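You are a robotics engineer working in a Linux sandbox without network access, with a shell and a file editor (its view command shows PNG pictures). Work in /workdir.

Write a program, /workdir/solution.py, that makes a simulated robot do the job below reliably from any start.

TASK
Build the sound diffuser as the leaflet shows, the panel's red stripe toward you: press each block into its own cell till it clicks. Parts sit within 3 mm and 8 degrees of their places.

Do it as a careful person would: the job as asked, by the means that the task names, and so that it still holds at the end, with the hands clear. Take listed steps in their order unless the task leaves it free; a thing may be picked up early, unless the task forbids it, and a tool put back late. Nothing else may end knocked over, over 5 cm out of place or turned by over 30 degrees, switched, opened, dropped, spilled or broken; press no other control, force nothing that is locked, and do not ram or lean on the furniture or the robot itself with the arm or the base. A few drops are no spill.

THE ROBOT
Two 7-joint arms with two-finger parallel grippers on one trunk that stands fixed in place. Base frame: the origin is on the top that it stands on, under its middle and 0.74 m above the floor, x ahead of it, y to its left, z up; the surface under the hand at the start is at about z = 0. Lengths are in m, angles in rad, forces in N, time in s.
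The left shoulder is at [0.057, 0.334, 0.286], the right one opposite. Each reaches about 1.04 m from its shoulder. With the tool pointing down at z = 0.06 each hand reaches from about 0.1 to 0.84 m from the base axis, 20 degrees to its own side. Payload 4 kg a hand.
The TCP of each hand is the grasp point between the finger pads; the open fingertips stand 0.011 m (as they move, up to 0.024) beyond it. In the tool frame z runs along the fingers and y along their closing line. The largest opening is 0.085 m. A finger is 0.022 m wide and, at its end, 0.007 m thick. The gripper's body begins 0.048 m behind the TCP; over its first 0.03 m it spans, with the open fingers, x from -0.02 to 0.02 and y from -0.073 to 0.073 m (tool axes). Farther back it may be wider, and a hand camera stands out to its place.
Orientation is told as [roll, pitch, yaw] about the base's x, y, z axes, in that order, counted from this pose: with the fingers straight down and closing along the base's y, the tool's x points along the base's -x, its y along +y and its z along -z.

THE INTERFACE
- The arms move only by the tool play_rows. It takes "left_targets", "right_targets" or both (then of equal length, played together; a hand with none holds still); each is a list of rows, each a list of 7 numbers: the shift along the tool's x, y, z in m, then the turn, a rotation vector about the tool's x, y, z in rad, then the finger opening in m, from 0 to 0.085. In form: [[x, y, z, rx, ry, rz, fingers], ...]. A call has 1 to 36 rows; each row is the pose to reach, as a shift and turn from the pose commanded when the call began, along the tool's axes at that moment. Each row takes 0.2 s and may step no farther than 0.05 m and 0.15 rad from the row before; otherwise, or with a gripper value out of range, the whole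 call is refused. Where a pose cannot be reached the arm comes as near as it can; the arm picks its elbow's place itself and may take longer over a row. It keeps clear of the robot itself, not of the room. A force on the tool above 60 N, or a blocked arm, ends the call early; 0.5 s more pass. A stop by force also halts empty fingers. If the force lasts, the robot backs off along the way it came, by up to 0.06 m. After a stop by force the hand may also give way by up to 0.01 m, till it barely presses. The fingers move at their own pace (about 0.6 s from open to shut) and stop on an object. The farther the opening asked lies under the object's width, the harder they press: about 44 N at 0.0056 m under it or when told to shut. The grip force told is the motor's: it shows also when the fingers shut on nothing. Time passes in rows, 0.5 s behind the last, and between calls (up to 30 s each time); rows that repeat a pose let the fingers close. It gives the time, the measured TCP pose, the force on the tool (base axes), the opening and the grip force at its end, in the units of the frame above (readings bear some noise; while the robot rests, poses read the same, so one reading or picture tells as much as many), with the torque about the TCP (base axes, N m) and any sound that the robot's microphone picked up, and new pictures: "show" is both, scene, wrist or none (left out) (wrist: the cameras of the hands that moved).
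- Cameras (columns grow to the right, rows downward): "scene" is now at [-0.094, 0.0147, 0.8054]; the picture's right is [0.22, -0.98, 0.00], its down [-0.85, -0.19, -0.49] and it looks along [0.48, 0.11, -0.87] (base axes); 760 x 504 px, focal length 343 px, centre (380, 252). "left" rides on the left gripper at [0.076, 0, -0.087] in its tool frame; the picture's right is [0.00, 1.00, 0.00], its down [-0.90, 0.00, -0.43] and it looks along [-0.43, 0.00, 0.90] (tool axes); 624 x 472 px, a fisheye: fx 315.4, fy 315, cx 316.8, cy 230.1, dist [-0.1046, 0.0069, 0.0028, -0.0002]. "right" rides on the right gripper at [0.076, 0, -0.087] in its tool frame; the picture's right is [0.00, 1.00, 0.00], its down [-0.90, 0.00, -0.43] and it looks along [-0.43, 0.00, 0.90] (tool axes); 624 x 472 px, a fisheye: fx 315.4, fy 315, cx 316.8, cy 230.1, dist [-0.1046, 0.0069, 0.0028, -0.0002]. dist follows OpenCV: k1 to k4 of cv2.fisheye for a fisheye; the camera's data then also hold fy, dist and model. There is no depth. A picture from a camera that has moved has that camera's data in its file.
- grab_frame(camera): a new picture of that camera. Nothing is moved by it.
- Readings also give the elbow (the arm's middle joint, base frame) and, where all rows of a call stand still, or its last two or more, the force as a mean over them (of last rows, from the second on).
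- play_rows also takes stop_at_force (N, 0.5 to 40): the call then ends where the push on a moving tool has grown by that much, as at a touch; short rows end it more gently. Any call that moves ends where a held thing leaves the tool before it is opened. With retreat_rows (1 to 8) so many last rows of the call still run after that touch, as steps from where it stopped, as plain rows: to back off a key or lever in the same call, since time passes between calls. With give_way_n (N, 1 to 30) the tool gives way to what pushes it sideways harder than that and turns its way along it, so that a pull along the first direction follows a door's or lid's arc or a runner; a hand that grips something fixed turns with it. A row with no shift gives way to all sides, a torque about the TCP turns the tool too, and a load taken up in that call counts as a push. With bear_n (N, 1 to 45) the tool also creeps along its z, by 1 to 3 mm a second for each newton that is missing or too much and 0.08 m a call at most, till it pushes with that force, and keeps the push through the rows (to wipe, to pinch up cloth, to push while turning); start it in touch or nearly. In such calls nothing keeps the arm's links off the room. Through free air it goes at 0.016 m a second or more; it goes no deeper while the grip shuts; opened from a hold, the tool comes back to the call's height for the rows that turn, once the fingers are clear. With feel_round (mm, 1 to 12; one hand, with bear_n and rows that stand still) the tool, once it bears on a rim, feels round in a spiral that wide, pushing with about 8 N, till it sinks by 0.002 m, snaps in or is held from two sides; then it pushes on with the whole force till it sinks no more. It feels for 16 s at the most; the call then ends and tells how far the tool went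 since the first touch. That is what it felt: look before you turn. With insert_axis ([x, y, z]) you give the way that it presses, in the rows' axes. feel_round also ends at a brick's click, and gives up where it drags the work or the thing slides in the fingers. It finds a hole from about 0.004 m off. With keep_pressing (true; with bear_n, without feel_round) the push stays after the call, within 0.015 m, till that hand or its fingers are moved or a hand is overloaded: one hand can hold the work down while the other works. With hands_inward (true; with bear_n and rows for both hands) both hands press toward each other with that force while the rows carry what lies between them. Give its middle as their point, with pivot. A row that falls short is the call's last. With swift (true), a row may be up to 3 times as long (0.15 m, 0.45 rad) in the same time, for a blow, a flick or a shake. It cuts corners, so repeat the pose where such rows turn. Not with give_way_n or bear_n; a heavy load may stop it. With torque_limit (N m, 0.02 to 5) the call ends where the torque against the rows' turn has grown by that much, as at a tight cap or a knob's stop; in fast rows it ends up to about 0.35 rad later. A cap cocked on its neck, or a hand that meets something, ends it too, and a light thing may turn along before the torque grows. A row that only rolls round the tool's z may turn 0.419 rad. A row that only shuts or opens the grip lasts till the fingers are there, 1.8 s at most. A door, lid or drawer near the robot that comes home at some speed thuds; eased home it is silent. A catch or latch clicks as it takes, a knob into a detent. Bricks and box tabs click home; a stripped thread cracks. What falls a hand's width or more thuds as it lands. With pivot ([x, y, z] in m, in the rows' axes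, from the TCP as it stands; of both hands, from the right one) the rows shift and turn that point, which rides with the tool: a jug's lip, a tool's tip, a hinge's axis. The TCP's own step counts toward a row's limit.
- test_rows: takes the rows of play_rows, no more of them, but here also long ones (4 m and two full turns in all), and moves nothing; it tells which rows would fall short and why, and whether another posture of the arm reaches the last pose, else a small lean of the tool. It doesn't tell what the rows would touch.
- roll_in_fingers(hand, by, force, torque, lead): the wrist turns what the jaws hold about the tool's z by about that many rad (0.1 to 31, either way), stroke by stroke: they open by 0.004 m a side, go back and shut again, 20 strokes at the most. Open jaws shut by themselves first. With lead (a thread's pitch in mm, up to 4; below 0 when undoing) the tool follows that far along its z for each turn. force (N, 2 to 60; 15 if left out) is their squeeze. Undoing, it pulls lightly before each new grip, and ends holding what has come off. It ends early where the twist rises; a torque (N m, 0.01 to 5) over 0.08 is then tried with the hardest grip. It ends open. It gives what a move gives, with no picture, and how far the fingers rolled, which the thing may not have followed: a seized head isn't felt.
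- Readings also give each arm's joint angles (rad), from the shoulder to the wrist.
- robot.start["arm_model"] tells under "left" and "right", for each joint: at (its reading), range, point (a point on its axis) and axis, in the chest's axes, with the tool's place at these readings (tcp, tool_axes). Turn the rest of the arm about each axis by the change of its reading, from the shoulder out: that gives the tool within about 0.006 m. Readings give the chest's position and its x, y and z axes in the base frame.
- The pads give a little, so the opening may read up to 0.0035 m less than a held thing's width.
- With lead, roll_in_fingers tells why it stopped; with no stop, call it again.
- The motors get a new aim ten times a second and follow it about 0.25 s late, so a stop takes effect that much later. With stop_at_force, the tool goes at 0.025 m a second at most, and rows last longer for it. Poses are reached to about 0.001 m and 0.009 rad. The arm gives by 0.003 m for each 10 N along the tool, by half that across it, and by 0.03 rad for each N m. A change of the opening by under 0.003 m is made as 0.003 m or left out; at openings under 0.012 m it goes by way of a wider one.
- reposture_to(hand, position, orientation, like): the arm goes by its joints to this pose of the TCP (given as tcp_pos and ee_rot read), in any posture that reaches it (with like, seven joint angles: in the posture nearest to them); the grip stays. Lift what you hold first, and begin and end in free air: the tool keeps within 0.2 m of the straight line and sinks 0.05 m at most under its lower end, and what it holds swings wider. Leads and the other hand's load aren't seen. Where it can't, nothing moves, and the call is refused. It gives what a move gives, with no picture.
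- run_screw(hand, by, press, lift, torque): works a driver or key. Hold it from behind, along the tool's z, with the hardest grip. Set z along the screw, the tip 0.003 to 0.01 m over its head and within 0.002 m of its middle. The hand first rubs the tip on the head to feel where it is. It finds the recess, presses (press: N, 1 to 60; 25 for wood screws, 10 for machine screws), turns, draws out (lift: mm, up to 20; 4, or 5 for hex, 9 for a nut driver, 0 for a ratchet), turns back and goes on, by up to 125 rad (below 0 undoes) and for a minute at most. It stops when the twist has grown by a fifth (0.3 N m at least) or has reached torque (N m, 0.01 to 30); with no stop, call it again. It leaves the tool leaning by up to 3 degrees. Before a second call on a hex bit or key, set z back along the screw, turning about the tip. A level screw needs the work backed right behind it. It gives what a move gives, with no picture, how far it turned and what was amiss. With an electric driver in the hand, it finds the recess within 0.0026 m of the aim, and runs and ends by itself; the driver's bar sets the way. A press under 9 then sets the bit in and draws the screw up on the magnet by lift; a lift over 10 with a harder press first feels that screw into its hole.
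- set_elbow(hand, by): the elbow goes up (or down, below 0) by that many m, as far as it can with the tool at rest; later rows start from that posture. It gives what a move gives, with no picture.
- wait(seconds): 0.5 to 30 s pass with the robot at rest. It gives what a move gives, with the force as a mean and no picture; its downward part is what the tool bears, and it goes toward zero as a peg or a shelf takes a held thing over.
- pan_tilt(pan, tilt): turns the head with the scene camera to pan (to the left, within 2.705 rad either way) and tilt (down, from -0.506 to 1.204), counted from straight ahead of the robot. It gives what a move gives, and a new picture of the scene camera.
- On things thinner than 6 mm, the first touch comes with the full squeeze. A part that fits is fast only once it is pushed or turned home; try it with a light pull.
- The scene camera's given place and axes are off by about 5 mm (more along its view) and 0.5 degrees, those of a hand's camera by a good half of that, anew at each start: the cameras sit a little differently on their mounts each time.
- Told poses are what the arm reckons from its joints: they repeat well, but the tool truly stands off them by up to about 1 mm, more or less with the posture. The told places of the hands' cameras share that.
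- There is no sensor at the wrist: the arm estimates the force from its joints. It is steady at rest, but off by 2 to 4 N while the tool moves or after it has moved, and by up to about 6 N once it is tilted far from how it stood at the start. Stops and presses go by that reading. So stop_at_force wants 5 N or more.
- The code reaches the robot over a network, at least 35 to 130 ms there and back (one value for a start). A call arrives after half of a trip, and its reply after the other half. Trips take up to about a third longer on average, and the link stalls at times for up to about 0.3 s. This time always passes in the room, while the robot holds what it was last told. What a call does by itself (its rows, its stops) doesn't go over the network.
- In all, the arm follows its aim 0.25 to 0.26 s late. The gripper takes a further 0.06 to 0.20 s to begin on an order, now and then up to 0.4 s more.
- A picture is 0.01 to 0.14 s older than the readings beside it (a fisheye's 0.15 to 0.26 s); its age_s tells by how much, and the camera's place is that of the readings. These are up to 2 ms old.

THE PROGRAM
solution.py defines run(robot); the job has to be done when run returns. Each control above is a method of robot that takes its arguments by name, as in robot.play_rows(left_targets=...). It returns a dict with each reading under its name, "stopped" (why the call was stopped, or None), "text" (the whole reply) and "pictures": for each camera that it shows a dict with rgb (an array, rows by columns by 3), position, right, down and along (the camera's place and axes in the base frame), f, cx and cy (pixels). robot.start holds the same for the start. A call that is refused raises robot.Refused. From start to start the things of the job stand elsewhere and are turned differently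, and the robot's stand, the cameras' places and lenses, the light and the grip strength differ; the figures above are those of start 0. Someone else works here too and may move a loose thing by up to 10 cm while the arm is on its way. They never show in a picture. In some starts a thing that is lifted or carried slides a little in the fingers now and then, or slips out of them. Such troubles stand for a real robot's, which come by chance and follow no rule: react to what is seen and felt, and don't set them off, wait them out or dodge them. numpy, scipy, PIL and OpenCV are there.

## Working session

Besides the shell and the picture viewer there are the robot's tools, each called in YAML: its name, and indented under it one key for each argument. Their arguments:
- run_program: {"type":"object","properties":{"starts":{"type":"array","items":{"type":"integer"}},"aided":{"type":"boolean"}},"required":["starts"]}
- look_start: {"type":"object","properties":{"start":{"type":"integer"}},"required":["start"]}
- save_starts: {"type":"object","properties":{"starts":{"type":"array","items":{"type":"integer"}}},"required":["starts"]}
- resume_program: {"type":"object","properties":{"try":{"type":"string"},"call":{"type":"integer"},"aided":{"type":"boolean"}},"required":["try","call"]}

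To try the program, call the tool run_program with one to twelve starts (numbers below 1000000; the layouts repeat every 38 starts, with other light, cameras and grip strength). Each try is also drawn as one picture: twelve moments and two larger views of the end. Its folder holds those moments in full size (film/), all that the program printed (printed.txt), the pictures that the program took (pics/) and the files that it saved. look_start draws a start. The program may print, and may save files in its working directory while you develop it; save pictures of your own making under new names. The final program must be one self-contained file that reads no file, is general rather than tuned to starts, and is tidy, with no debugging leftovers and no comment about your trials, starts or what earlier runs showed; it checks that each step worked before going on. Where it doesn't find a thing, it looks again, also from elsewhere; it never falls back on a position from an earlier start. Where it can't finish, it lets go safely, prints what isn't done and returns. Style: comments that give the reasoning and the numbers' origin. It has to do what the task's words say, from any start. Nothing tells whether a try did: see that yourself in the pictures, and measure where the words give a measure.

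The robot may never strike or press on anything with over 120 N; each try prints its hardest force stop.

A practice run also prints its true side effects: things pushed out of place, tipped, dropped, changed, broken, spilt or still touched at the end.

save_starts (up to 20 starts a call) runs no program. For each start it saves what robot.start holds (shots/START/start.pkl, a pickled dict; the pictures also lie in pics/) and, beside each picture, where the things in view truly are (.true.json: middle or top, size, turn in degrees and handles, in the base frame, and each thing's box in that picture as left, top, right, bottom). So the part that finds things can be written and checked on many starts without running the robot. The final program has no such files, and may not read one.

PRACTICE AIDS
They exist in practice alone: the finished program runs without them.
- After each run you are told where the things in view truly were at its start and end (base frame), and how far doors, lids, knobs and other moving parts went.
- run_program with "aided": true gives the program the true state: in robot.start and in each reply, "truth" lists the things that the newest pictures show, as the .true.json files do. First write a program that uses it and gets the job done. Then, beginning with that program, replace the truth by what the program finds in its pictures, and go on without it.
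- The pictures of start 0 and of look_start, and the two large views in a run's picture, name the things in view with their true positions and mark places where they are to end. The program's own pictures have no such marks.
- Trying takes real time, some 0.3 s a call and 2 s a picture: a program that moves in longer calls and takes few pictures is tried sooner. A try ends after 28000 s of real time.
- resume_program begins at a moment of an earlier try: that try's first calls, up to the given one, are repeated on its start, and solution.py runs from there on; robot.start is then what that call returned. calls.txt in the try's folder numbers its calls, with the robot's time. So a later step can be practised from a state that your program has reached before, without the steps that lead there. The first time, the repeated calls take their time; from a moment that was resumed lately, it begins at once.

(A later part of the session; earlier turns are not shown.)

```bash
cd /workdir; wc -l dev/parts/*; cat dev/build.sh; cat dev/parts/10_geom.py dev/parts/20_arm.py
```

```text
  152 dev/parts/10_geom.py
  129 dev/parts/20_arm.py
  247 dev/parts/30_view.py
  177 dev/parts/40_blocks.py
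   76 dev/parts/50_leaflet.py
  123 dev/parts/60_bench.py
  188 dev/parts/70_plan.py
  295 dev/parts/80_job.py
 1387 total
#!/bin/bash
cd /workdir; cat dev/parts/[0-9]*.py > dev/core.py
import itertools
from collections import namedtuple

import cv2
import numpy as np
from scipy.optimize import least_squares, linear_sum_assignment
from scipy.spatial.transform import Rotation

# ---------------------------------------------------------------- the kit
# Lengths are in m. The kit's sizes were measured on the parts; where the parts are is
# always taken from the pictures.
SIDE = 0.038                      # every block is this square
LENGTH = {"white": 0.030, "yellow": 0.055, "teal": 0.080, "brown": 0.105}  # leaflet's order
COUNT = {"white": 5, "yellow": 4, "teal": 4, "brown": 4}                   # leaflet's parts list
COLS, ROWS = 5, 4                 # cells along the stripe, and away from it
PITCH, WALL, RIM = 0.0416, 0.003, 0.012
BOARD_TOP, CELL_FLOOR, PANEL_TOP = 0.009, 0.027, 0.039
PANEL_HALF = np.array([COLS, ROWS]) * PITCH / 2 - WALL / 2 + RIM
BOARD_HALF = np.array([0.345, 0.138])  # the building board, with the panel in its middle
STRIPE_HALF = np.array([0.030, 0.0035])

UP = np.array([0.0, 0.0, 1.0])
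DOWN_R = np.diag([-1.0, 1.0, -1.0])    # the tool's axes at roll = pitch = yaw = 0


class Failed(Exception):
    """A step did not work; the caller looks again or gives up."""


# ---------------------------------------------------------------- poses and boxes
def unit(v):
    return v / (np.linalg.norm(v, axis=-1, keepdims=True) + 1e-12)


def rot(v):
    """Rotation matrix (or a stack of them) of a rotation vector."""
    v = np.asarray(v, float)
    return cv2.Rodrigues(v)[0] if v.ndim == 1 else Rotation.from_rotvec(v).as_matrix()


def rotvec(R):
    return Rotation.from_matrix(R).as_rotvec()


def angle(Ra, Rb):
    return float(np.arccos(np.clip((np.trace(Ra.T @ Rb) - 1) / 2, -1, 1)))


def swing(a, b):
    """Rotation vector of the shortest turn from direction a to direction b."""
    n = np.cross(a, b)
    return unit(n) * np.arctan2(np.linalg.norm(n), a @ b)


def tool(yaw=0.0, pitch=0.0):
    """Tool axes; a negative pitch swings the fingers away from the hand camera."""
    return rot(UP * yaw) @ rot([0.0, pitch, 0.0]) @ DOWN_R


class Pose(namedtuple("Pose", "p R")):
    """A place and axes (the columns of R)."""

    def __matmul__(self, other):
        return Pose(self.p + self.R @ other.p, self.R @ other.R)

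    def inv(self):
        return Pose(-self.R.T @ self.p, self.R.T)

    def shifted(self, d):
        return Pose(self.p + d, self.R)

    def apply(self, points):
        return points @ self.R.T + self.p


CORNERS = np.array(list(itertools.product((-1.0, 1.0), repeat=3)))


class Boxes(namedtuple("Boxes", "c R h")):
    """A stack of boxes: middles, axes and half sizes."""

    @staticmethod
    def spans(rows):
        """From rows of x0, x1, y0, y1, z0, z1."""
        s = np.array(rows, float).reshape(-1, 3, 2)
        return Boxes(s.mean(2), np.tile(np.eye(3), (len(s), 1, 1)), np.abs(s[..., 1] - s[..., 0]) / 2)

    @staticmethod
    def join(parts):
        return Boxes(*(np.concatenate(f) for f in zip(Boxes.spans([]), *parts)))

    @staticmethod
    def bars(a, b, radius):
        """Square bars from the points a to the points b."""
        z = unit(b - a)
        x = unit(np.cross(z, [0.6, 0.8, 0.01]))
        h = np.c_[np.full((len(z), 2), radius), np.linalg.norm(b - a, axis=1) / 2 + radius / 2]
        return Boxes((a + b) / 2, np.stack([x, np.cross(z, x), z], -1), h)

    def pick(self, which):
        return Boxes(*(f[which] for f in self))

    def at(self, *poses):
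        """These boxes carried to each of the poses, pose by pose."""
        p, R = np.array([a.p for a in poses]), np.array([a.R for a in poses])
        return Boxes((p[:, None] + np.einsum("nij,mj->nmi", R, self.c)).reshape(-1, 3),
                     (R[:, None] @ self.R[None]).reshape(-1, 3, 3), np.tile(self.h, (len(p), 1)))

    def corners(self):
        return self.c[:, None] + np.einsum("nij,nkj->nki", self.R, CORNERS * self.h[:, None])

    def gaps(self, other, far=0.03):
        """Each box's clearance from the other boxes (separating axes), capped at far."""
        out = np.full(len(self.c), far)
        reach = [np.einsum("nij,nj->ni", np.abs(b.R), b.h) for b in (self, other)]
        near = np.abs(self.c[:, None] - other.c[None]) < reach[0][:, None] + reach[1][None] + far
        i, j = np.nonzero(near.all(2))
        if len(i):
            A, B = self.R[i].transpose(0, 2, 1), other.R[j].transpose(0, 2, 1)
            axes = np.concatenate([A, B, unit(np.cross(A[:, :, None], B[:, None])).reshape(-1, 9, 3)], 1)
            gap = (np.abs(axes @ (other.c[j] - self.c[i])[..., None])
                   - np.abs(axes @ self.R[i]) @ self.h[i][..., None]
                   - np.abs(axes @ other.R[j]) @ other.h[j][..., None])[..., 0]
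            gap[np.linalg.norm(axes, axis=2) < 0.5] = -1.0  # parallel edges give no axis
            np.minimum.at(out, i, gap.max(1))
        return out

    def hide(self, eye, points):
        """Which of the points lie behind one of the boxes, seen from the eye."""
        o = np.einsum("nji,nj->ni", self.R, eye - self.c)[:, None]
        d = np.einsum("nji,mj->nmi", self.R, points - eye) + 1e-12
        a, b = (-self.h[:, None] - o) / d, (self.h[:, None] - o) / d
        enter, leave = np.minimum(a, b).max(2), np.maximum(a, b).min(2)
        return ((enter < leave) & (enter < 0.995) & (leave > 0)).any(0)


def half_size(colour):
    return np.array([SIDE, SIDE, LENGTH[colour]]) / 2


class Block:
    """A block; the z axis of its pose runs along its length."""

    def __init__(self, colour, pose):
        self.colour, self.pose, self.half = colour, pose, half_size(colour)
        self.seen_from = np.inf  # from how far off its pose was measured
        self.bad_grasps = []     # tool poses that were tried on it in vain

    def box(self, grow=0.0):
        return Boxes(self.pose.p[None], self.pose.R[None], self.half[None] + grow)


# ---------------------------------------------------------------- the hand and the arm
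OPEN = 0.085
ROW_SHIFT, ROW_TURN = 0.045, 0.14  # just under what one row may step
WRIST = 0.31                       # from the TCP back to the wrist's middle (arm model)
LINK_RADIUS = 0.05
PADS, PALM = [0, 1, 3, 4], [2, 5, 6]  # which of the hand's boxes its own camera sees


def tip_reach(opening):
    """How far the fingertips stand beyond the TCP: they swing on links 57 mm long,
    from 24 mm when shut to 11 mm when open."""
    return 0.0243 - 0.057 + np.sqrt(0.057 ** 2 - (opening / 2 - 0.006) ** 2)


def hand_boxes(opening):
    """The hand's outline in the tool's axes, measured with the other hand's camera."""
    y, t = opening / 2, tip_reach(opening)
    rows = []
    for s in (-1, 1):
        rows += [[-0.011, 0.011, s * y, s * (y + 0.0075), t - 0.038, t],              # pad
                 [-0.009, 0.009, s * y, s * (y + 0.014), t - 0.040, t - 0.005],        # its back
                 [-0.017, 0.017, s * y, s * (y + 0.033), t - 0.062, t - 0.038]]        # knuckle
    wide = max(0.069, y + 0.033)
    rows += [[-0.020, 0.020, -wide, wide, -0.100, -0.048],       # palm and links
             [-0.040, 0.040, -0.040, 0.040, -WRIST, -0.098],     # housing and wrist
             [-0.053, -0.030, -0.020, 0.020, -0.122, -0.084],    # plug box
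             [0.035, 0.102, -0.020, 0.020, -0.128, -0.084],      # hand camera
             [0.035, 0.082, -0.047, 0.047, -0.172, -0.134]]      # sensor head
    return Boxes.spans(rows)


def line(a, b, step=ROW_SHIFT, turns=0):
    """Poses from a (left out) to b, a row apart. The lean and the turn about the vertical
    change evenly, so the fingers keep pointing downward; turns adds whole turns, to go
    the other way round."""
    leans = [swing(-UP, x.R[:, 2]) for x in (a, b)]
    yaws = [rotvec(rot(-lean) @ x.R @ DOWN_R)[2] for lean, x in zip(leans, (a, b))]
    turn = (yaws[1] - yaws[0] + np.pi) % (2 * np.pi) - np.pi
    turn -= np.copysign(2 * np.pi * turns, turn)
    lean = np.linalg.norm(leans[1] - leans[0])
    n = int(max(np.linalg.norm(b.p - a.p) / step, (np.hypot(turn, lean) + 0.3 * lean) / ROW_TURN)) + 1
    return [Pose(a.p + (b.p - a.p) * k, rot(leans[0] + (leans[1] - leans[0]) * k) @ tool(yaws[0] + turn * k))
            for k in np.arange(1, n + 1) / n]


class Arm:
    """One arm: its kinematics, its latest readings and what it holds."""

    def __init__(self, robot, name):
        self.robot, self.name = robot, name
        self.side = 1.0 if name == "left" else -1.0
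        model, chest = robot.start["arm_model"][name], np.array(robot.start["chest position"])
        self.zero, self.range = np.array(model["at"]), np.array(model["range"])
        self.points, self.axes = np.array(model["point"]) + chest, unit(np.array(model["axis"]))
        self.tcp = Pose(np.array(model["tcp"]) + chest, np.array(model["tool_axes"]).T)
        self.shoulder = self.points[1]
        self.read(robot.start)
        self.opening, self.arrived = OPEN, True
        self.held = None          # the Block in the fingers, its pose in the tool's axes
        self.camera_error = None  # see calibrate

    def read(self, reply):
        get = lambda key: np.array(reply[f"{self.name}_{key}"])
        self.pose = Pose(get("tcp_pos"), Rotation.from_euler("xyz", get("ee_rot")).as_matrix() @ DOWN_R)
        self.q, self.force, self.width = get("joint angles"), get("ft_force"), float(get("gripper_width"))

    def forward(self, q):
        """The tool's pose, and each joint's point and axis, at these joint angles."""
        R, t, points, axes = np.eye(3), np.zeros(3), np.empty((7, 3)), np.empty((7, 3))
        for i in range(7):
            points[i], axes[i] = R @ self.points[i] + t, R @ self.axes[i]
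            R = R @ rot(self.axes[i] * (q[i] - self.zero[i]))
            t = points[i] - R @ self.points[i]
        return Pose(t, R) @ self.tcp, points, axes

    def follow(self, q, poses):
        """Predict the joints along a path: the arm goes by least joint motion. Gives the last
        joint angles and the links' points for each pose, or None where the path comes near a
        joint's end (the arm would then swing its elbow far out to make up for it)."""
        margin = np.array([0.15, 0.15, 0.15, 0.04, 0.15, 0.08, 0.15])
        low = np.minimum(self.range[:, 0] + margin, q - 0.01)
        high = np.maximum(self.range[:, 1] - margin, q + 0.01)
        low[3] = min(0.25, q[3] - 0.01)  # a nearly straight elbow follows badly
        links = []
        now, points, axes = self.forward(q)
        for goal in poses:
            for _ in range(8):
                error = np.r_[goal.p - now.p, cv2.Rodrigues(goal.R @ now.R.T)[0][:, 0]]
                if np.abs(error[:3]).max() < 0.001 and np.abs(error[3:]).max() < 0.004:
                    break
                J = np.vstack([np.cross(axes, now.p - points).T, axes.T])
                step = J.T @ np.linalg.solve(J @ J.T + 1e-5 * np.eye(6), error)
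                q = q + step * min(1.0, 0.12 / np.abs(step).max())
                now, points, axes = self.forward(q)
            else:
                return None
            if (q < low).any() or (q > high).any():
                return None
            links.append(points[[1, 3, 5]])
        return q, np.array(links)

    def boxes(self):
        """The arm's links and its hand, where they are now."""
        points = self.forward(self.q)[1]
        return Boxes.bars(points[[1, 3]], points[[3, 5]], LINK_RADIUS), hand_boxes(self.width).at(self.pose)

    def play(self, poses, opening=None, hold=0, **options):
        """Go through the poses, then stand for hold rows; gives the last reply. Rows count from the
        pose last commanded. That is taken to be the measured one, so errors cannot add up."""
        self.opening = self.opening if opening is None else opening
        poses = list(poses) + [(poses or [self.pose])[-1]] * hold
        while True:
            poses[:1] = line(self.pose, poses[0], step=0.049)
            rows, back = [], self.pose.inv()
            for pose in poses[:36]:
                local = back @ pose
                row = np.r_[local.p, rotvec(local.R), self.opening]
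                if rows and np.linalg.norm(row[3:6] - rows[-1][3:6]) > 0.149:
                    break  # far from the call's first pose, rotation vectors step wider
                rows.append(row)
            targets = {f"{self.name}_targets": np.round(rows, 6).tolist()}
            reply = self.robot.play_rows(**targets, show="none", **options)
            self.read(reply)
            goal, poses = poses[len(rows) - 1], poses[len(rows):]
            self.arrived = np.linalg.norm(goal.p - self.pose.p) < 0.012 and angle(goal.R, self.pose.R) < 0.06
            if reply["stopped"] or not self.arrived or not poses:
                return reply
```

```bash
cd /workdir; cat dev/parts/30_view.py dev/parts/40_blocks.py
```

```text
# ---------------------------------------------------------------- pictures
def ramp(x, zero, one):
    """Evidence from -1 to 1 that is 0 at x = zero and 1 at x = one."""
    return np.clip((x - zero) / (one - zero), -1, 1)


def lookup(image, uv):
    """The image's values at pixel places of any shape; 0 outside it."""
    flat = uv.reshape(-1, 2).astype(np.float32)
    padded = np.vstack([flat, np.zeros((-len(flat) % 256, 2), np.float32)]).reshape(-1, 256, 2)
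    out = cv2.remap(image, padded, None, cv2.INTER_LINEAR)
    return out.reshape((-1,) + image.shape[2:])[:len(flat)].reshape(uv.shape[:-1] + image.shape[2:])


def fill_hull(mask, uv, value):
    hull = cv2.convexHull(np.clip(uv.reshape(-1, 2), -2000, 2000).astype(np.float32))
    cv2.fillConvexPoly(mask, np.round(hull * 4).astype(np.int32), value, shift=2)


def grid(xs, ys, z):
    x, y = np.meshgrid(xs, ys)
    return np.stack([x, y, np.full_like(x, z)], -1)


class View:
    """A picture with its camera. Colours are logarithms, so shade only shifts them."""

    def __init__(self, picture, arm=None, arms=Boxes.spans([])):
        """arm: the one that carries the camera. arms: boxes round the rest of both arms."""
        self.arms = arms
        self.lens = {k: v for k, v in picture.items() if k != "rgb"}
        axes = np.stack([picture[k] for k in ("right", "down", "along")], 1)
        self.told = Pose(np.array(picture["position"], float), Rotation.from_matrix(axes).as_matrix())
        self.log = np.log(cv2.GaussianBlur(picture["rgb"].astype(np.float32), (0, 0), 0.6) + 4)
        self.mount(np.zeros(6))
        # free: 1 where the room shows, 0.5 on the pads, 0 on the rest of the hand and off the lens.
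        self.free = np.ones(self.log.shape[:2], np.float32)
        if arm is not None:
            lens, (rows, cols) = self.lens, self.free.shape
            pixels = grid(np.arange(1.0, cols, 3), np.arange(1.0, rows, 3), 0.0)[..., :2]
            bent = (pixels - [lens["cx"], lens["cy"]]) / [lens["f"], lens["fy"]]
            rays = cv2.fisheye.undistortPoints(bent, np.eye(3), np.array(lens["dist"], float)).reshape(-1, 2)
            rays = self.told.apply(np.c_[rays, np.ones(len(rays))])
            hand = hand_boxes(arm.width).at(arm.pose)
            pads, rest = (hand.pick(part).hide(self.told.p, rays).reshape(bent.shape[:2]) for part in (PADS, PALM))
            rest |= np.linalg.norm(bent, axis=-1) > 0.95  # the fisheye's black rim
            self.free = cv2.erode(cv2.resize(np.float32((1 - 0.5 * pads) * ~rest), (cols, rows)), np.ones((5, 5)))
        # Bench, board and panel are all equally rosy, so their median takes out the colour cast.
        log, free = self.at(grid(np.arange(0.1, 0.9, 0.01), np.arange(-0.17, 0.3, 0.01), 0.0))
        rosy = self.rosy(log[free > 0.9], 0.0)
        self.cast = float(np.median(rosy)) if len(rosy) > 20 else -0.05

    def mount(self, error):
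        """Allow for the camera's mounting error: a shift and a turn in its own axes."""
        self.pose = self.told @ Pose(error[:3], rot(error[3:]))

    def project(self, points):
        d = (points - self.pose.p) @ self.pose.R
        lens = self.lens
        if lens.get("model") == "fisheye":
            r = np.hypot(d[..., 0], d[..., 1]) + 1e-12
            theta = np.minimum(np.arctan2(r, d[..., 2]), 1.7)
            scale = theta * np.polyval(np.r_[np.array(lens["dist"])[::-1], 1.0], theta ** 2) / r
        else:
            scale = 1 / np.maximum(d[..., 2], 1e-3)
        return d[..., :2] * scale[..., None] * [lens["f"], lens.get("fy", lens["f"])] + [lens["cx"], lens["cy"]]

    def at(self, points):
        """The colours seen toward these points, and how free the sight is."""
        uv = self.project(points)
        return lookup(self.log, uv), lookup(self.free, uv)

    def shows(self, box):
        """What part of the box is in the picture and not behind the hand."""
        return float(np.mean(lookup(self.free, self.project(box.corners() * 0.9 + box.c * 0.1)) > 0.9))

    def rosy(self, log, cast=None):
        """Red and blue against green, weighted so that neither sun nor sky light changes it:
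        0 on bench, board and panel, 0.04 on white, 0.22 on brown, -0.35 on yellow blocks."""
        return log[..., 0] - 1.74 * log[..., 1] + 0.74 * log[..., 2] - (self.cast if cast is None else cast)

    def looks(self, colour, log, pixel=None, free=None):
        """Evidence (-1 to 1) that these colours belong to a block of that colour. The limits lie
        midway between the measured colours. White is hardly rosier than the bench, so in an
        image (with pixel m per pixel) it also counts where it is brighter than all round it."""
        red, blue, rosy = log[..., 0] - log[..., 1], log[..., 2] - log[..., 1], self.rosy(log)
        if colour == "teal":
            return ramp(red, -0.17, -0.27)
        if colour == "yellow":
            return np.minimum(ramp(rosy, -0.11, -0.17), ramp(blue, -0.30, -0.40))
        if colour == "brown":
            return np.minimum.reduce([ramp(rosy, 0.11, 0.16), ramp(red, 0.15, 0.23), ramp(red, 0.85, 0.75)])
        plain = np.minimum.reduce([ramp(np.abs(rosy - 0.03), 0.12, 0.08), ramp(red, -0.17, -0.10), ramp(red, 0.28, 0.22)])
        pale = np.minimum(plain, ramp(blue, -0.23, -0.17))
        if pixel is None:
            return pale
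        # In this mix of green and blue, bench and board are equally bright and white is 0.18 brighter.
        light = cv2.GaussianBlur(log[..., 1] + 2 * log[..., 2], (0, 0), 0.001 / pixel) / 3
        known = cv2.erode(np.uint8((free > 0.9) & (plain > 0)), np.ones((5, 5))) > 0
        window = np.ones((int(0.065 / pixel) | 1,) * 2, np.uint8)  # wider than a white block looks
        lowest = cv2.erode(np.where(known, light, 9), window)
        bright = light - cv2.dilate(np.where(lowest < 9, lowest, 0), window)
        rosy = cv2.GaussianBlur(rosy, (0, 0), 0.0015 / pixel)
        return np.minimum(pale, ramp(bright + 2 * np.clip(rosy, 0, 0.045), 0.125, 0.185))


# ---------------------------------------------------------------- the panel
# The panel's own axes: origin on the bench under its middle, y toward the red stripe, z up.
STRIPE_Y = PANEL_HALF[1] - RIM / 2 + 0.001


def flat_pose(x, y, yaw):
    return Pose(np.array([x, y, 0.0]), rot(UP * yaw))


def flat_numbers(pose):
    return np.array([pose.p[0], pose.p[1], np.arctan2(pose.R[1, 0], pose.R[0, 0])])


def cell_pose(cell, colour):
    """A seated block's pose in the panel's axes. Rows and columns count as on the leaflet:
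    with the stripe toward the reader, from the far left cell."""
    row, col = cell
    return Pose(np.array([((COLS - 1) / 2 - col) * PITCH, (row - (ROWS - 1) / 2) * PITCH,
                          CELL_FLOOR + LENGTH[colour] / 2]), np.eye(3))


def find_panel(view, near=None):
    """The panel's rough pose, by matching its dark wood and red stripe against a view from
    above: all over the bench and any way round, or finely near a given pose. None if unseen."""
    if near is None:
        pixel, middle, half, yaws = 0.004, np.array([0.45, 0.0]), 0.42, np.arange(0, 2 * np.pi, 0.05)
    else:
        pixel, middle, half, yaws = 0.001, near.p[:2], 0.17, flat_numbers(near)[2] + np.arange(-0.08, 0.081, 0.01)
    steps = np.arange(-half, half, pixel)
    log, free = view.at(grid(middle[0] + steps, middle[1] + steps, PANEL_TOP))
    red, rosy, seen = log[..., 0] - log[..., 1], view.rosy(log), free > 0.9
    wood = np.minimum(ramp(red, 0.23, 0.29), ramp(np.abs(rosy), 0.12, 0.08))
    light = log[..., 1] - cv2.GaussianBlur(log[..., 1], (0, 0), 0.003 / pixel)
    image = np.dstack([wood, np.clip(ramp(rosy, 0.15, 0.4), 0, 1), ramp(light, 0.0, 0.1)]) * seen[..., None]
    steps_in = np.arange(-0.148, 0.148, pixel)
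    best = (0.0, None)
    for yaw in yaws:
        xy = (grid(steps_in, steps_in, 0.0) @ rot(UP * yaw))[..., :2]
        out = (np.abs(xy) - PANEL_HALF).max(-1)
        stripe = (np.abs(xy - [0, STRIPE_Y]) < STRIPE_HALF).all(-1)
        off_wall = np.abs((xy / PITCH + np.array([COLS, ROWS]) / 2 + 0.5) % 1 - 0.5).min(-1) * PITCH
        mean = lambda mask: mask / max(mask.sum(), 1)
        template = np.dstack([mean(out < 0) - mean((out > 0) & (out < 0.02)), mean(stripe),
                              mean((out < -RIM - 0.003) & (off_wall < WALL / 2)) * (near is not None)])
        _, score, _, at = cv2.minMaxLoc(cv2.matchTemplate(image.astype(np.float32), template.astype(np.float32),
                                                          cv2.TM_CCORR))
        if score > best[0]:
            best = (score, flat_pose(*(middle + steps[list(at)] - steps_in[0]), yaw))
    return best[1] if best[0] > 1.0 else None


def panel_marks():
    """Lines on the panel's top that can be measured: each cell's sides and the stripe's. For
    each its middle, the way across it, its half length and its kind."""
    marks = []
    for axis, (n, m) in enumerate(((COLS, ROWS), (ROWS, COLS))):
        across, along = np.eye(3)[axis], np.eye(3)[1 - axis]
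        for i, j in itertools.product(range(n + 1), range(m)):
            side = (i == n) - (i == 0)
            middle = across * ((i - n / 2) * PITCH - side * WALL / 2) + along * (j - (m - 1) / 2) * PITCH
            marks.append((middle, across * (side or 1), 0.011, "rim" if side else "wall"))
        for side in (-1, 1):
            marks.append((np.array([0, STRIPE_Y, 0]) + across * side * STRIPE_HALF[axis], -side * across,
                          0.6 * STRIPE_HALF[1 - axis], "stripe"))
    middle, across, length, kind = (np.array(f) for f in zip(*marks))
    return middle + UP * PANEL_TOP, across, length, kind


def measure_marks(view, panel, cover=None):
    """Where the marks show in this view: their middles and ways across in the panel's axes,
    and the unit rays (camera's axes) along which they were seen. cover: boxes that may hide them."""
    middle, across, length, kind = panel_marks()
    step, offsets = 0.0002, np.arange(-30, 31)  # 6 mm to either side
    along = np.cross(UP, across)[:, None] * length[:, None, None] * np.linspace(-1, 1, 9)[:, None]
    points = panel.apply((middle[:, None] + along)[:, None] + (across[:, None] * offsets[:, None] * step)[:, :, None])
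    log, free = view.at(points)
    seen = free.min((1, 2)) > 0.9
    if cover is not None and len(cover.c):
        ends = points[:, 10:-10:20, ::4]
        seen &= ~cover.hide(view.pose.p, ends.reshape(-1, 3)).reshape(len(ends), -1).any(1)
    light, rosy = log[..., 1].mean(2), view.rosy(log).mean(2)
    ahead = lambda profile, n: profile[:, 12 + n:len(offsets) - 12 + n]
    # A wall's top is a bright line; the rim is brighter than the cell, the stripe rosier than the rim.
    response = np.where((kind == "wall")[:, None],
                        np.sqrt(np.clip(ahead(light, 0) - ahead(light, -9), 0, None)
                                * np.clip(ahead(light, 0) - ahead(light, 9), 0, None)),
                        np.where((kind == "rim")[:, None], ahead(light, 3) - ahead(light, -3),
                                 ahead(rosy, 3) - ahead(rosy, -3)))
    peak = response.argmax(1)
    seen &= (response.max(1) > 0.05) & (peak > 0) & (peak < response.shape[1] - 1)
    found = panel.apply(middle + across * (offsets[12 + peak] * step)[:, None])
    return middle[seen], across[seen], unit(found[seen] - view.pose.p) @ view.pose.R


def mark_errors(camera, panel, marks):
    """By how many mm the measured marks miss the panel's lines, across them."""
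    middle, across, rays = marks
    eye = panel.inv() @ camera
    rays = rays @ eye.R.T
    hit = eye.p + rays * ((PANEL_TOP - eye.p[2]) / rays[:, 2])[:, None]
    return ((hit - middle) * across).sum(1) * 1000


def fit_panel(view, panel, cover=None, spread=(0.002, 0.002, 0.01)):
    """The panel's pose as this view shows it, starting from one that is good to the spread."""
    start = flat_numbers(panel)
    for _ in range(2):
        marks = measure_marks(view, panel, cover)
        if len(marks[0]) < 4:
            break
        fit = least_squares(lambda x: np.r_[mark_errors(view.pose, flat_pose(*(start + x * spread)), marks), 0.3 * x],
                            np.zeros(3), loss="cauchy", f_scale=0.4)
        panel = flat_pose(*(start + fit.x * spread))
    return panel


def calibrate(views, panel):
    """A hand camera's mounting error and the panel's pose, from views of the panel with the
    wrist turned differently: the error turns with the wrist and the panel does not. Gives both
    and the median miss in mm."""
    spread = np.array([0.003] * 3 + [0.006] * 3 + [0.01, 0.01, 0.05])  # the told errors; a rough panel
    start = np.r_[np.zeros(6), flat_numbers(panel)]
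    seen_at = [find_panel(view, panel) or panel for view in views]
    x = np.zeros(9)
    for _ in range(3):
        marks = [measure_marks(view, fit_panel(view, pose)) for view, pose in zip(views, seen_at)]

        def errors(x):
            e = start + x * spread
            error, pose = Pose(e[:3], rot(e[3:6])), flat_pose(*e[6:])
            return np.concatenate([mark_errors(v.told @ error, pose, m) for v, m in zip(views, marks)] + [0.4 * x])

        x = least_squares(errors, least_squares(errors, x).x, loss="cauchy", f_scale=0.5).x
        e = start + x * spread
        seen_at = [flat_pose(*e[6:])] * len(views)
        for view in views:
            view.mount(e[:6])
    misses = np.abs(errors(x)[:-9])
    return e[:6], seen_at[0], float(np.median(misses)) if len(misses) > 20 * len(views) else np.inf


# ---------------------------------------------------------------- seeing blocks
# A box's edges as pairs of corners and its faces' normals. AROUND[face, edge] is +-1 for the
# four edges of a face, signed so that they run the same way round it.
EDGES = np.array([(a, b) for a in range(8) for b in range(a) if np.abs(CORNERS[a] - CORNERS[b]).sum() == 2])
NORMALS = np.vstack([np.eye(3), -np.eye(3)])
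AROUND = (np.sign(NORMALS @ np.cross(CORNERS[EDGES[:, 1]], CORNERS[EDGES[:, 0]]).T)
          * (NORMALS @ CORNERS[EDGES].mean(1).T == 1))
LYING = rot([0.0, np.pi / 2, 0.0])


def edge_points(corners, n):
    """n points along each edge, for corners of shape (..., 8, dimensions)."""
    k = ((np.arange(n, dtype=np.float32) + 0.5) / n)[:, None]
    return corners[..., EDGES[:, 0], None, :] * (1 - k) + corners[..., EDGES[:, 1], None, :] * k


def search(score, start, spread, rounds=12, size=120):
    """The numbers with the highest score and that score, by the cross-entropy method: sample,
    keep the best eighth, and sample again in their shape."""
    random = np.random.default_rng(0)
    best = mean = np.array(start, float)
    shape = np.diag(np.square(spread))
    for _ in range(rounds):
        x = mean + random.standard_normal((size, len(mean))) @ np.linalg.cholesky(shape).T
        x[0], x[1] = best, mean
        scores = score(x)
        elite = x[np.argsort(-scores)[:size // 8]]
        steps = elite - (mean + elite.mean(0)) / 2
        best, mean, shape = elite[0], elite.mean(0), 0.25 * shape + 0.75 * steps.T @ steps / len(elite)
    return best, float(scores.max())


class Patch:
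    """The surroundings of a block in one view, straightened to a pinhole picture, for scoring
    poses. cover: boxes that hide the block or explain its colour otherwise."""

    def __init__(self, view, colour, centre, cover, held=False):
        distance, self.f = np.linalg.norm(centre - view.pose.p), view.lens["f"]
        self.eye = Pose(view.pose.p, rot(swing(view.pose.R[:, 2], unit(centre - view.pose.p))) @ view.pose.R)
        self.colour, self.pixel = colour, distance / self.f
        self.n = int((0.045 + LENGTH[colour] / 2) / self.pixel)
        steps = np.arange(-self.n, self.n + 1) * self.pixel
        log, free = view.at(self.eye.apply(grid(steps, steps, distance)))
        self.free = np.float32(free > (0.4 if held else 0.9))
        for corners in cover.corners():
            if ((corners - self.eye.p) @ self.eye.R[:, 2]).min() > 0.01:
                fill_hull(self.free, self.project(corners), 0.0)
        self.evidence = view.looks(colour, log, self.pixel, self.free) * self.free
        # A white block's sides are often as dull as the bench, so they only count in favour.
        sides = np.maximum(self.evidence, -0.1) if colour == "white" else self.evidence
        sums = np.cumsum(np.dstack([self.evidence, sides]), axis=1)
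        # Edges as doubled-angle vectors, scaled so that every clear one peaks near 1.
        light = np.exp(log)
        gx, gy = (cv2.Sobel(light, -1, *order, scale=1 / 8) for order in ((1, 0), (0, 1)))
        peak = cv2.dilate((gx ** 2 + gy ** 2).sum(2), np.ones((5, 5)))
        grain = (0.02 * cv2.blur(light, (7, 7))) ** 2  # wood grain changes by up to 2 % a pixel
        scale = cv2.erode(self.free, np.ones((3, 3))) / (peak + grain.sum(2))
        self.maps = np.dstack([sums - sums[:, self.n, None], (gx ** 2 - gy ** 2).sum(2) * scale,
                               (2 * gx * gy).sum(2) * scale]).astype(np.float32)

    def project(self, points):
        d = (points - self.eye.p) @ self.eye.R
        return np.float32(d[..., :2] / np.maximum(d[..., 2:], 0.01) * self.f + self.n)

    def terms(self, p, R):
        """For a stack of poses: each face's area in the picture (below 0 if it faces away) and the
        colour evidence on it (summed along its edges, by Green's theorem); each edge's length
        and how well the picture has an edge along it."""
        uv = self.project(p[:, None] + (CORNERS * half_size(self.colour)) @ R.transpose(0, 2, 1))
        du, dv = np.moveaxis(uv[:, EDGES[:, 1]] - uv[:, EDGES[:, 0]], -1, 0)
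        top, side, cosine, sine = np.moveaxis(lookup(self.maps, edge_points(uv, 10)).mean(2), -1, 0)
        area = (uv[:, EDGES, 0].mean(2) * dv) @ AROUND.T
        inside = np.where(R[:, 2] @ NORMALS.T > 0.7, (top * dv) @ AROUND.T, (side * dv) @ AROUND.T)
        length = np.hypot(du, dv) + 1e-6
        return area, inside, length, (cosine * (dv ** 2 - du ** 2) - sine * 2 * du * dv) / length ** 2

    def score(self, p, R):
        """About 1 for the colour on the visible faces plus about 1 for their edges."""
        area, inside, length, edge = self.terms(p, R)
        # An edge shows if one of its faces does; faces under 3 pixels wide merge with their neighbour.
        shows = np.clip((area[:, :, None] * np.abs(AROUND)).max(1) / length / 3, 0, 1)
        size = np.sqrt(SIDE * max(SIDE, LENGTH[self.colour])) / self.pixel
        trust = 0.5 if self.colour == "white" else 1.0  # sunlit bench can look white too
        return trust * (inside * (area > 0)).sum(1) / size ** 2 + (shows * length * edge).sum(1) / (4 * size)

    def support(self, block):
        """How much of the block is in sight (0 to 1), and how surely it is there (about 1 or more
        if so): its colour has to stand out against a 6 mm band round it. Of a white block only
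        the upper face counts, and edges have to run all round that face or the whole block."""
        corners, white = block.box().corners()[0], self.colour == "white"
        inside, band = np.zeros_like(self.free), np.zeros_like(self.free)
        fill_hull(inside, self.project(corners[np.argsort(corners[:, 2])[4 * white:]]), 1.0)
        fill_hull(band, self.project(block.box(0.006).corners()), 1.0)
        fill_hull(band, self.project(block.box(0.001).corners()), 0.0)
        mean = lambda mask: (mask * self.evidence).sum() / ((mask * self.free).sum() + 1)
        seen, sure = (inside * self.free).sum() / (inside.sum() + 1), mean(inside) - mean(band)
        if white:
            area, _, _, edge = (f[0] for f in self.terms(block.pose.p[None], block.pose.R[None]))
            rounds = AROUND[(NORMALS @ block.pose.R[2]).argmax()] != 0, (area > 0) @ AROUND != 0
            edge[lookup(self.free, edge_points(self.project(corners), 5)).mean(1) < 0.7] = 0.3  # hidden: unknown
            closed = max(np.sort(edge[r])[:r.sum() // 2].mean() for r in rounds)
            self.dbg=(sure,closed)
            sure = min(sure / 0.6, closed / 0.22)
        return seen, sure


def levelled(pose):
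    """The pose turned so that its most upright axis is vertical."""
    axis = pose.R[:, np.abs(pose.R[2]).argmax()]
    return Pose(pose.p, rot(swing(axis * np.sign(axis[2]), UP)) @ pose.R)


def fit_resting(patches, ground, guess, reach):
    """The pose of a block that rests on the ground boxes, near a guess that is good to reach (m).
    Each pose tried is lowered till it touches, and height counts against it, so a block is taken
    as leaning or lying on another only where it must or clearly does."""
    half, pixel, corner = half_size(patches[0].colour), 0.001, guess.p[:2] - 0.13
    heights = np.zeros((260, 260), np.float32)
    for corners in sorted(ground.corners(), key=lambda c: c[:, 2].max()):
        fill_hull(heights, (corners[:, :2] - corner) / pixel, float(np.sort(corners[:, 2])[4]))
    height = lambda xy: lookup(heights, (xy - corner) / pixel)
    outline = np.float32(np.vstack([*edge_points(CORNERS, 9), CORNERS]) * half)

    def poses(x, start):
        """The resting poses for rows of shift and turn, and the highest ground under each."""
        R, xy = rot(x[:, 2:]) @ start.R, start.p[:2] + x[:, :2]
        points = outline @ np.float32(R).transpose(0, 2, 1)
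        under = height(points[..., :2] + xy[:, None])
        return np.c_[xy, (under - points[..., 2]).max(1)], R, under.max(1)

    def score(x, start):
        p, R, under = poses(x, start)
        raised = p[:, 2] - half[np.abs(start.R[2]).argmax()]
        unstable = np.maximum(raised - under, 0)  # higher than it would be lying level
        return (np.mean([patch.score(p, R) for patch in patches], 0)
                - 10 * (raised + unstable) - np.minimum(100 * unstable, 0.1))

    def settle(starts, shift, tilt, turn, rounds):
        """Each start's best pose nearby, with its score; the best first."""
        found = []
        for start in starts:
            x, value = search(lambda x: score(x, start), np.zeros(5), [shift, shift, tilt, tilt, turn], rounds)
            found.append((Pose(*(f[0] for f in poses(x[None], start)[:2])), value))
        return sorted(found, key=lambda f: -f[1])

    postures = ((np.eye(3), (0.0, 0.8)), (LYING, (0.0, 1.05, 2.1)))
    rough = settle([Pose(guess.p, rot(UP * yaw) @ R) for R, yaws in postures for yaw in yaws], reach, 0.05, 0.4, 8)
    standing, lying = (next((pose for pose, _ in rough if (abs(pose.R[2, 2]) > 0.7) == up), guess) for up in (True, False))
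    level, level_score = settle([levelled(pose) for pose in (standing, lying, guess)], 0.002, 1e-5, 0.06, 8)[0]
    # Across the board's edge a block leans downhill, by 0.1 to 0.4 rad.
    steps = np.linspace(-0.04, 0.04, 21)
    around = grid(steps, steps, 0.0).reshape(-1, 3)
    downhill = unit(-np.minimum(height(level.p[:2] + around[:, :2]), BOARD_TOP) @ around * 1e3).round(1)
    tipped = [Pose(pose.p, rot(0.25 * np.cross(UP, downhill)) @ levelled(pose).R) for pose in (standing, lying)]
    leaning, leaning_score = settle([rough[0][0], guess] + tipped, 0.003, 0.1, 0.08, 12)[0]
    return settle([leaning], 0.001, 0.03, 0.02, 8)[0][0] if leaning_score > level_score + 0.04 else level


def fit_held(view, hand, block):
    """A held block's pose in the tool's axes, or None if it does not show. Between the pads it
    can only have slid and pivoted about their closing line."""
    patch = Patch(view, block.colour, (hand @ block.pose).p, Boxes.spans([]), held=True)

    def poses(x):
        turn = rot(np.outer(x[:, 3], [0, 1, 0]))
        return turn @ block.pose.p + x[:, :3], turn @ block.pose.R

    def score(x):
        p, R = poses(x)
        return patch.score(hand.apply(p), hand.R @ R) - np.linalg.norm(x / [0.15, 0.03, 0.15, 3.0], axis=1)

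    x, _ = max((search(score, np.zeros(4), np.array([0.002, 0.0003, 0.002, 0.03]) * wide, 14) for wide in (1, 2.5, 5)),
               key=lambda found: found[1])
    pose = Pose(*(f[0] for f in poses(x[None])))
    return pose if patch.support(Block(block.colour, hand @ pose))[1] > 0.7 else None
```

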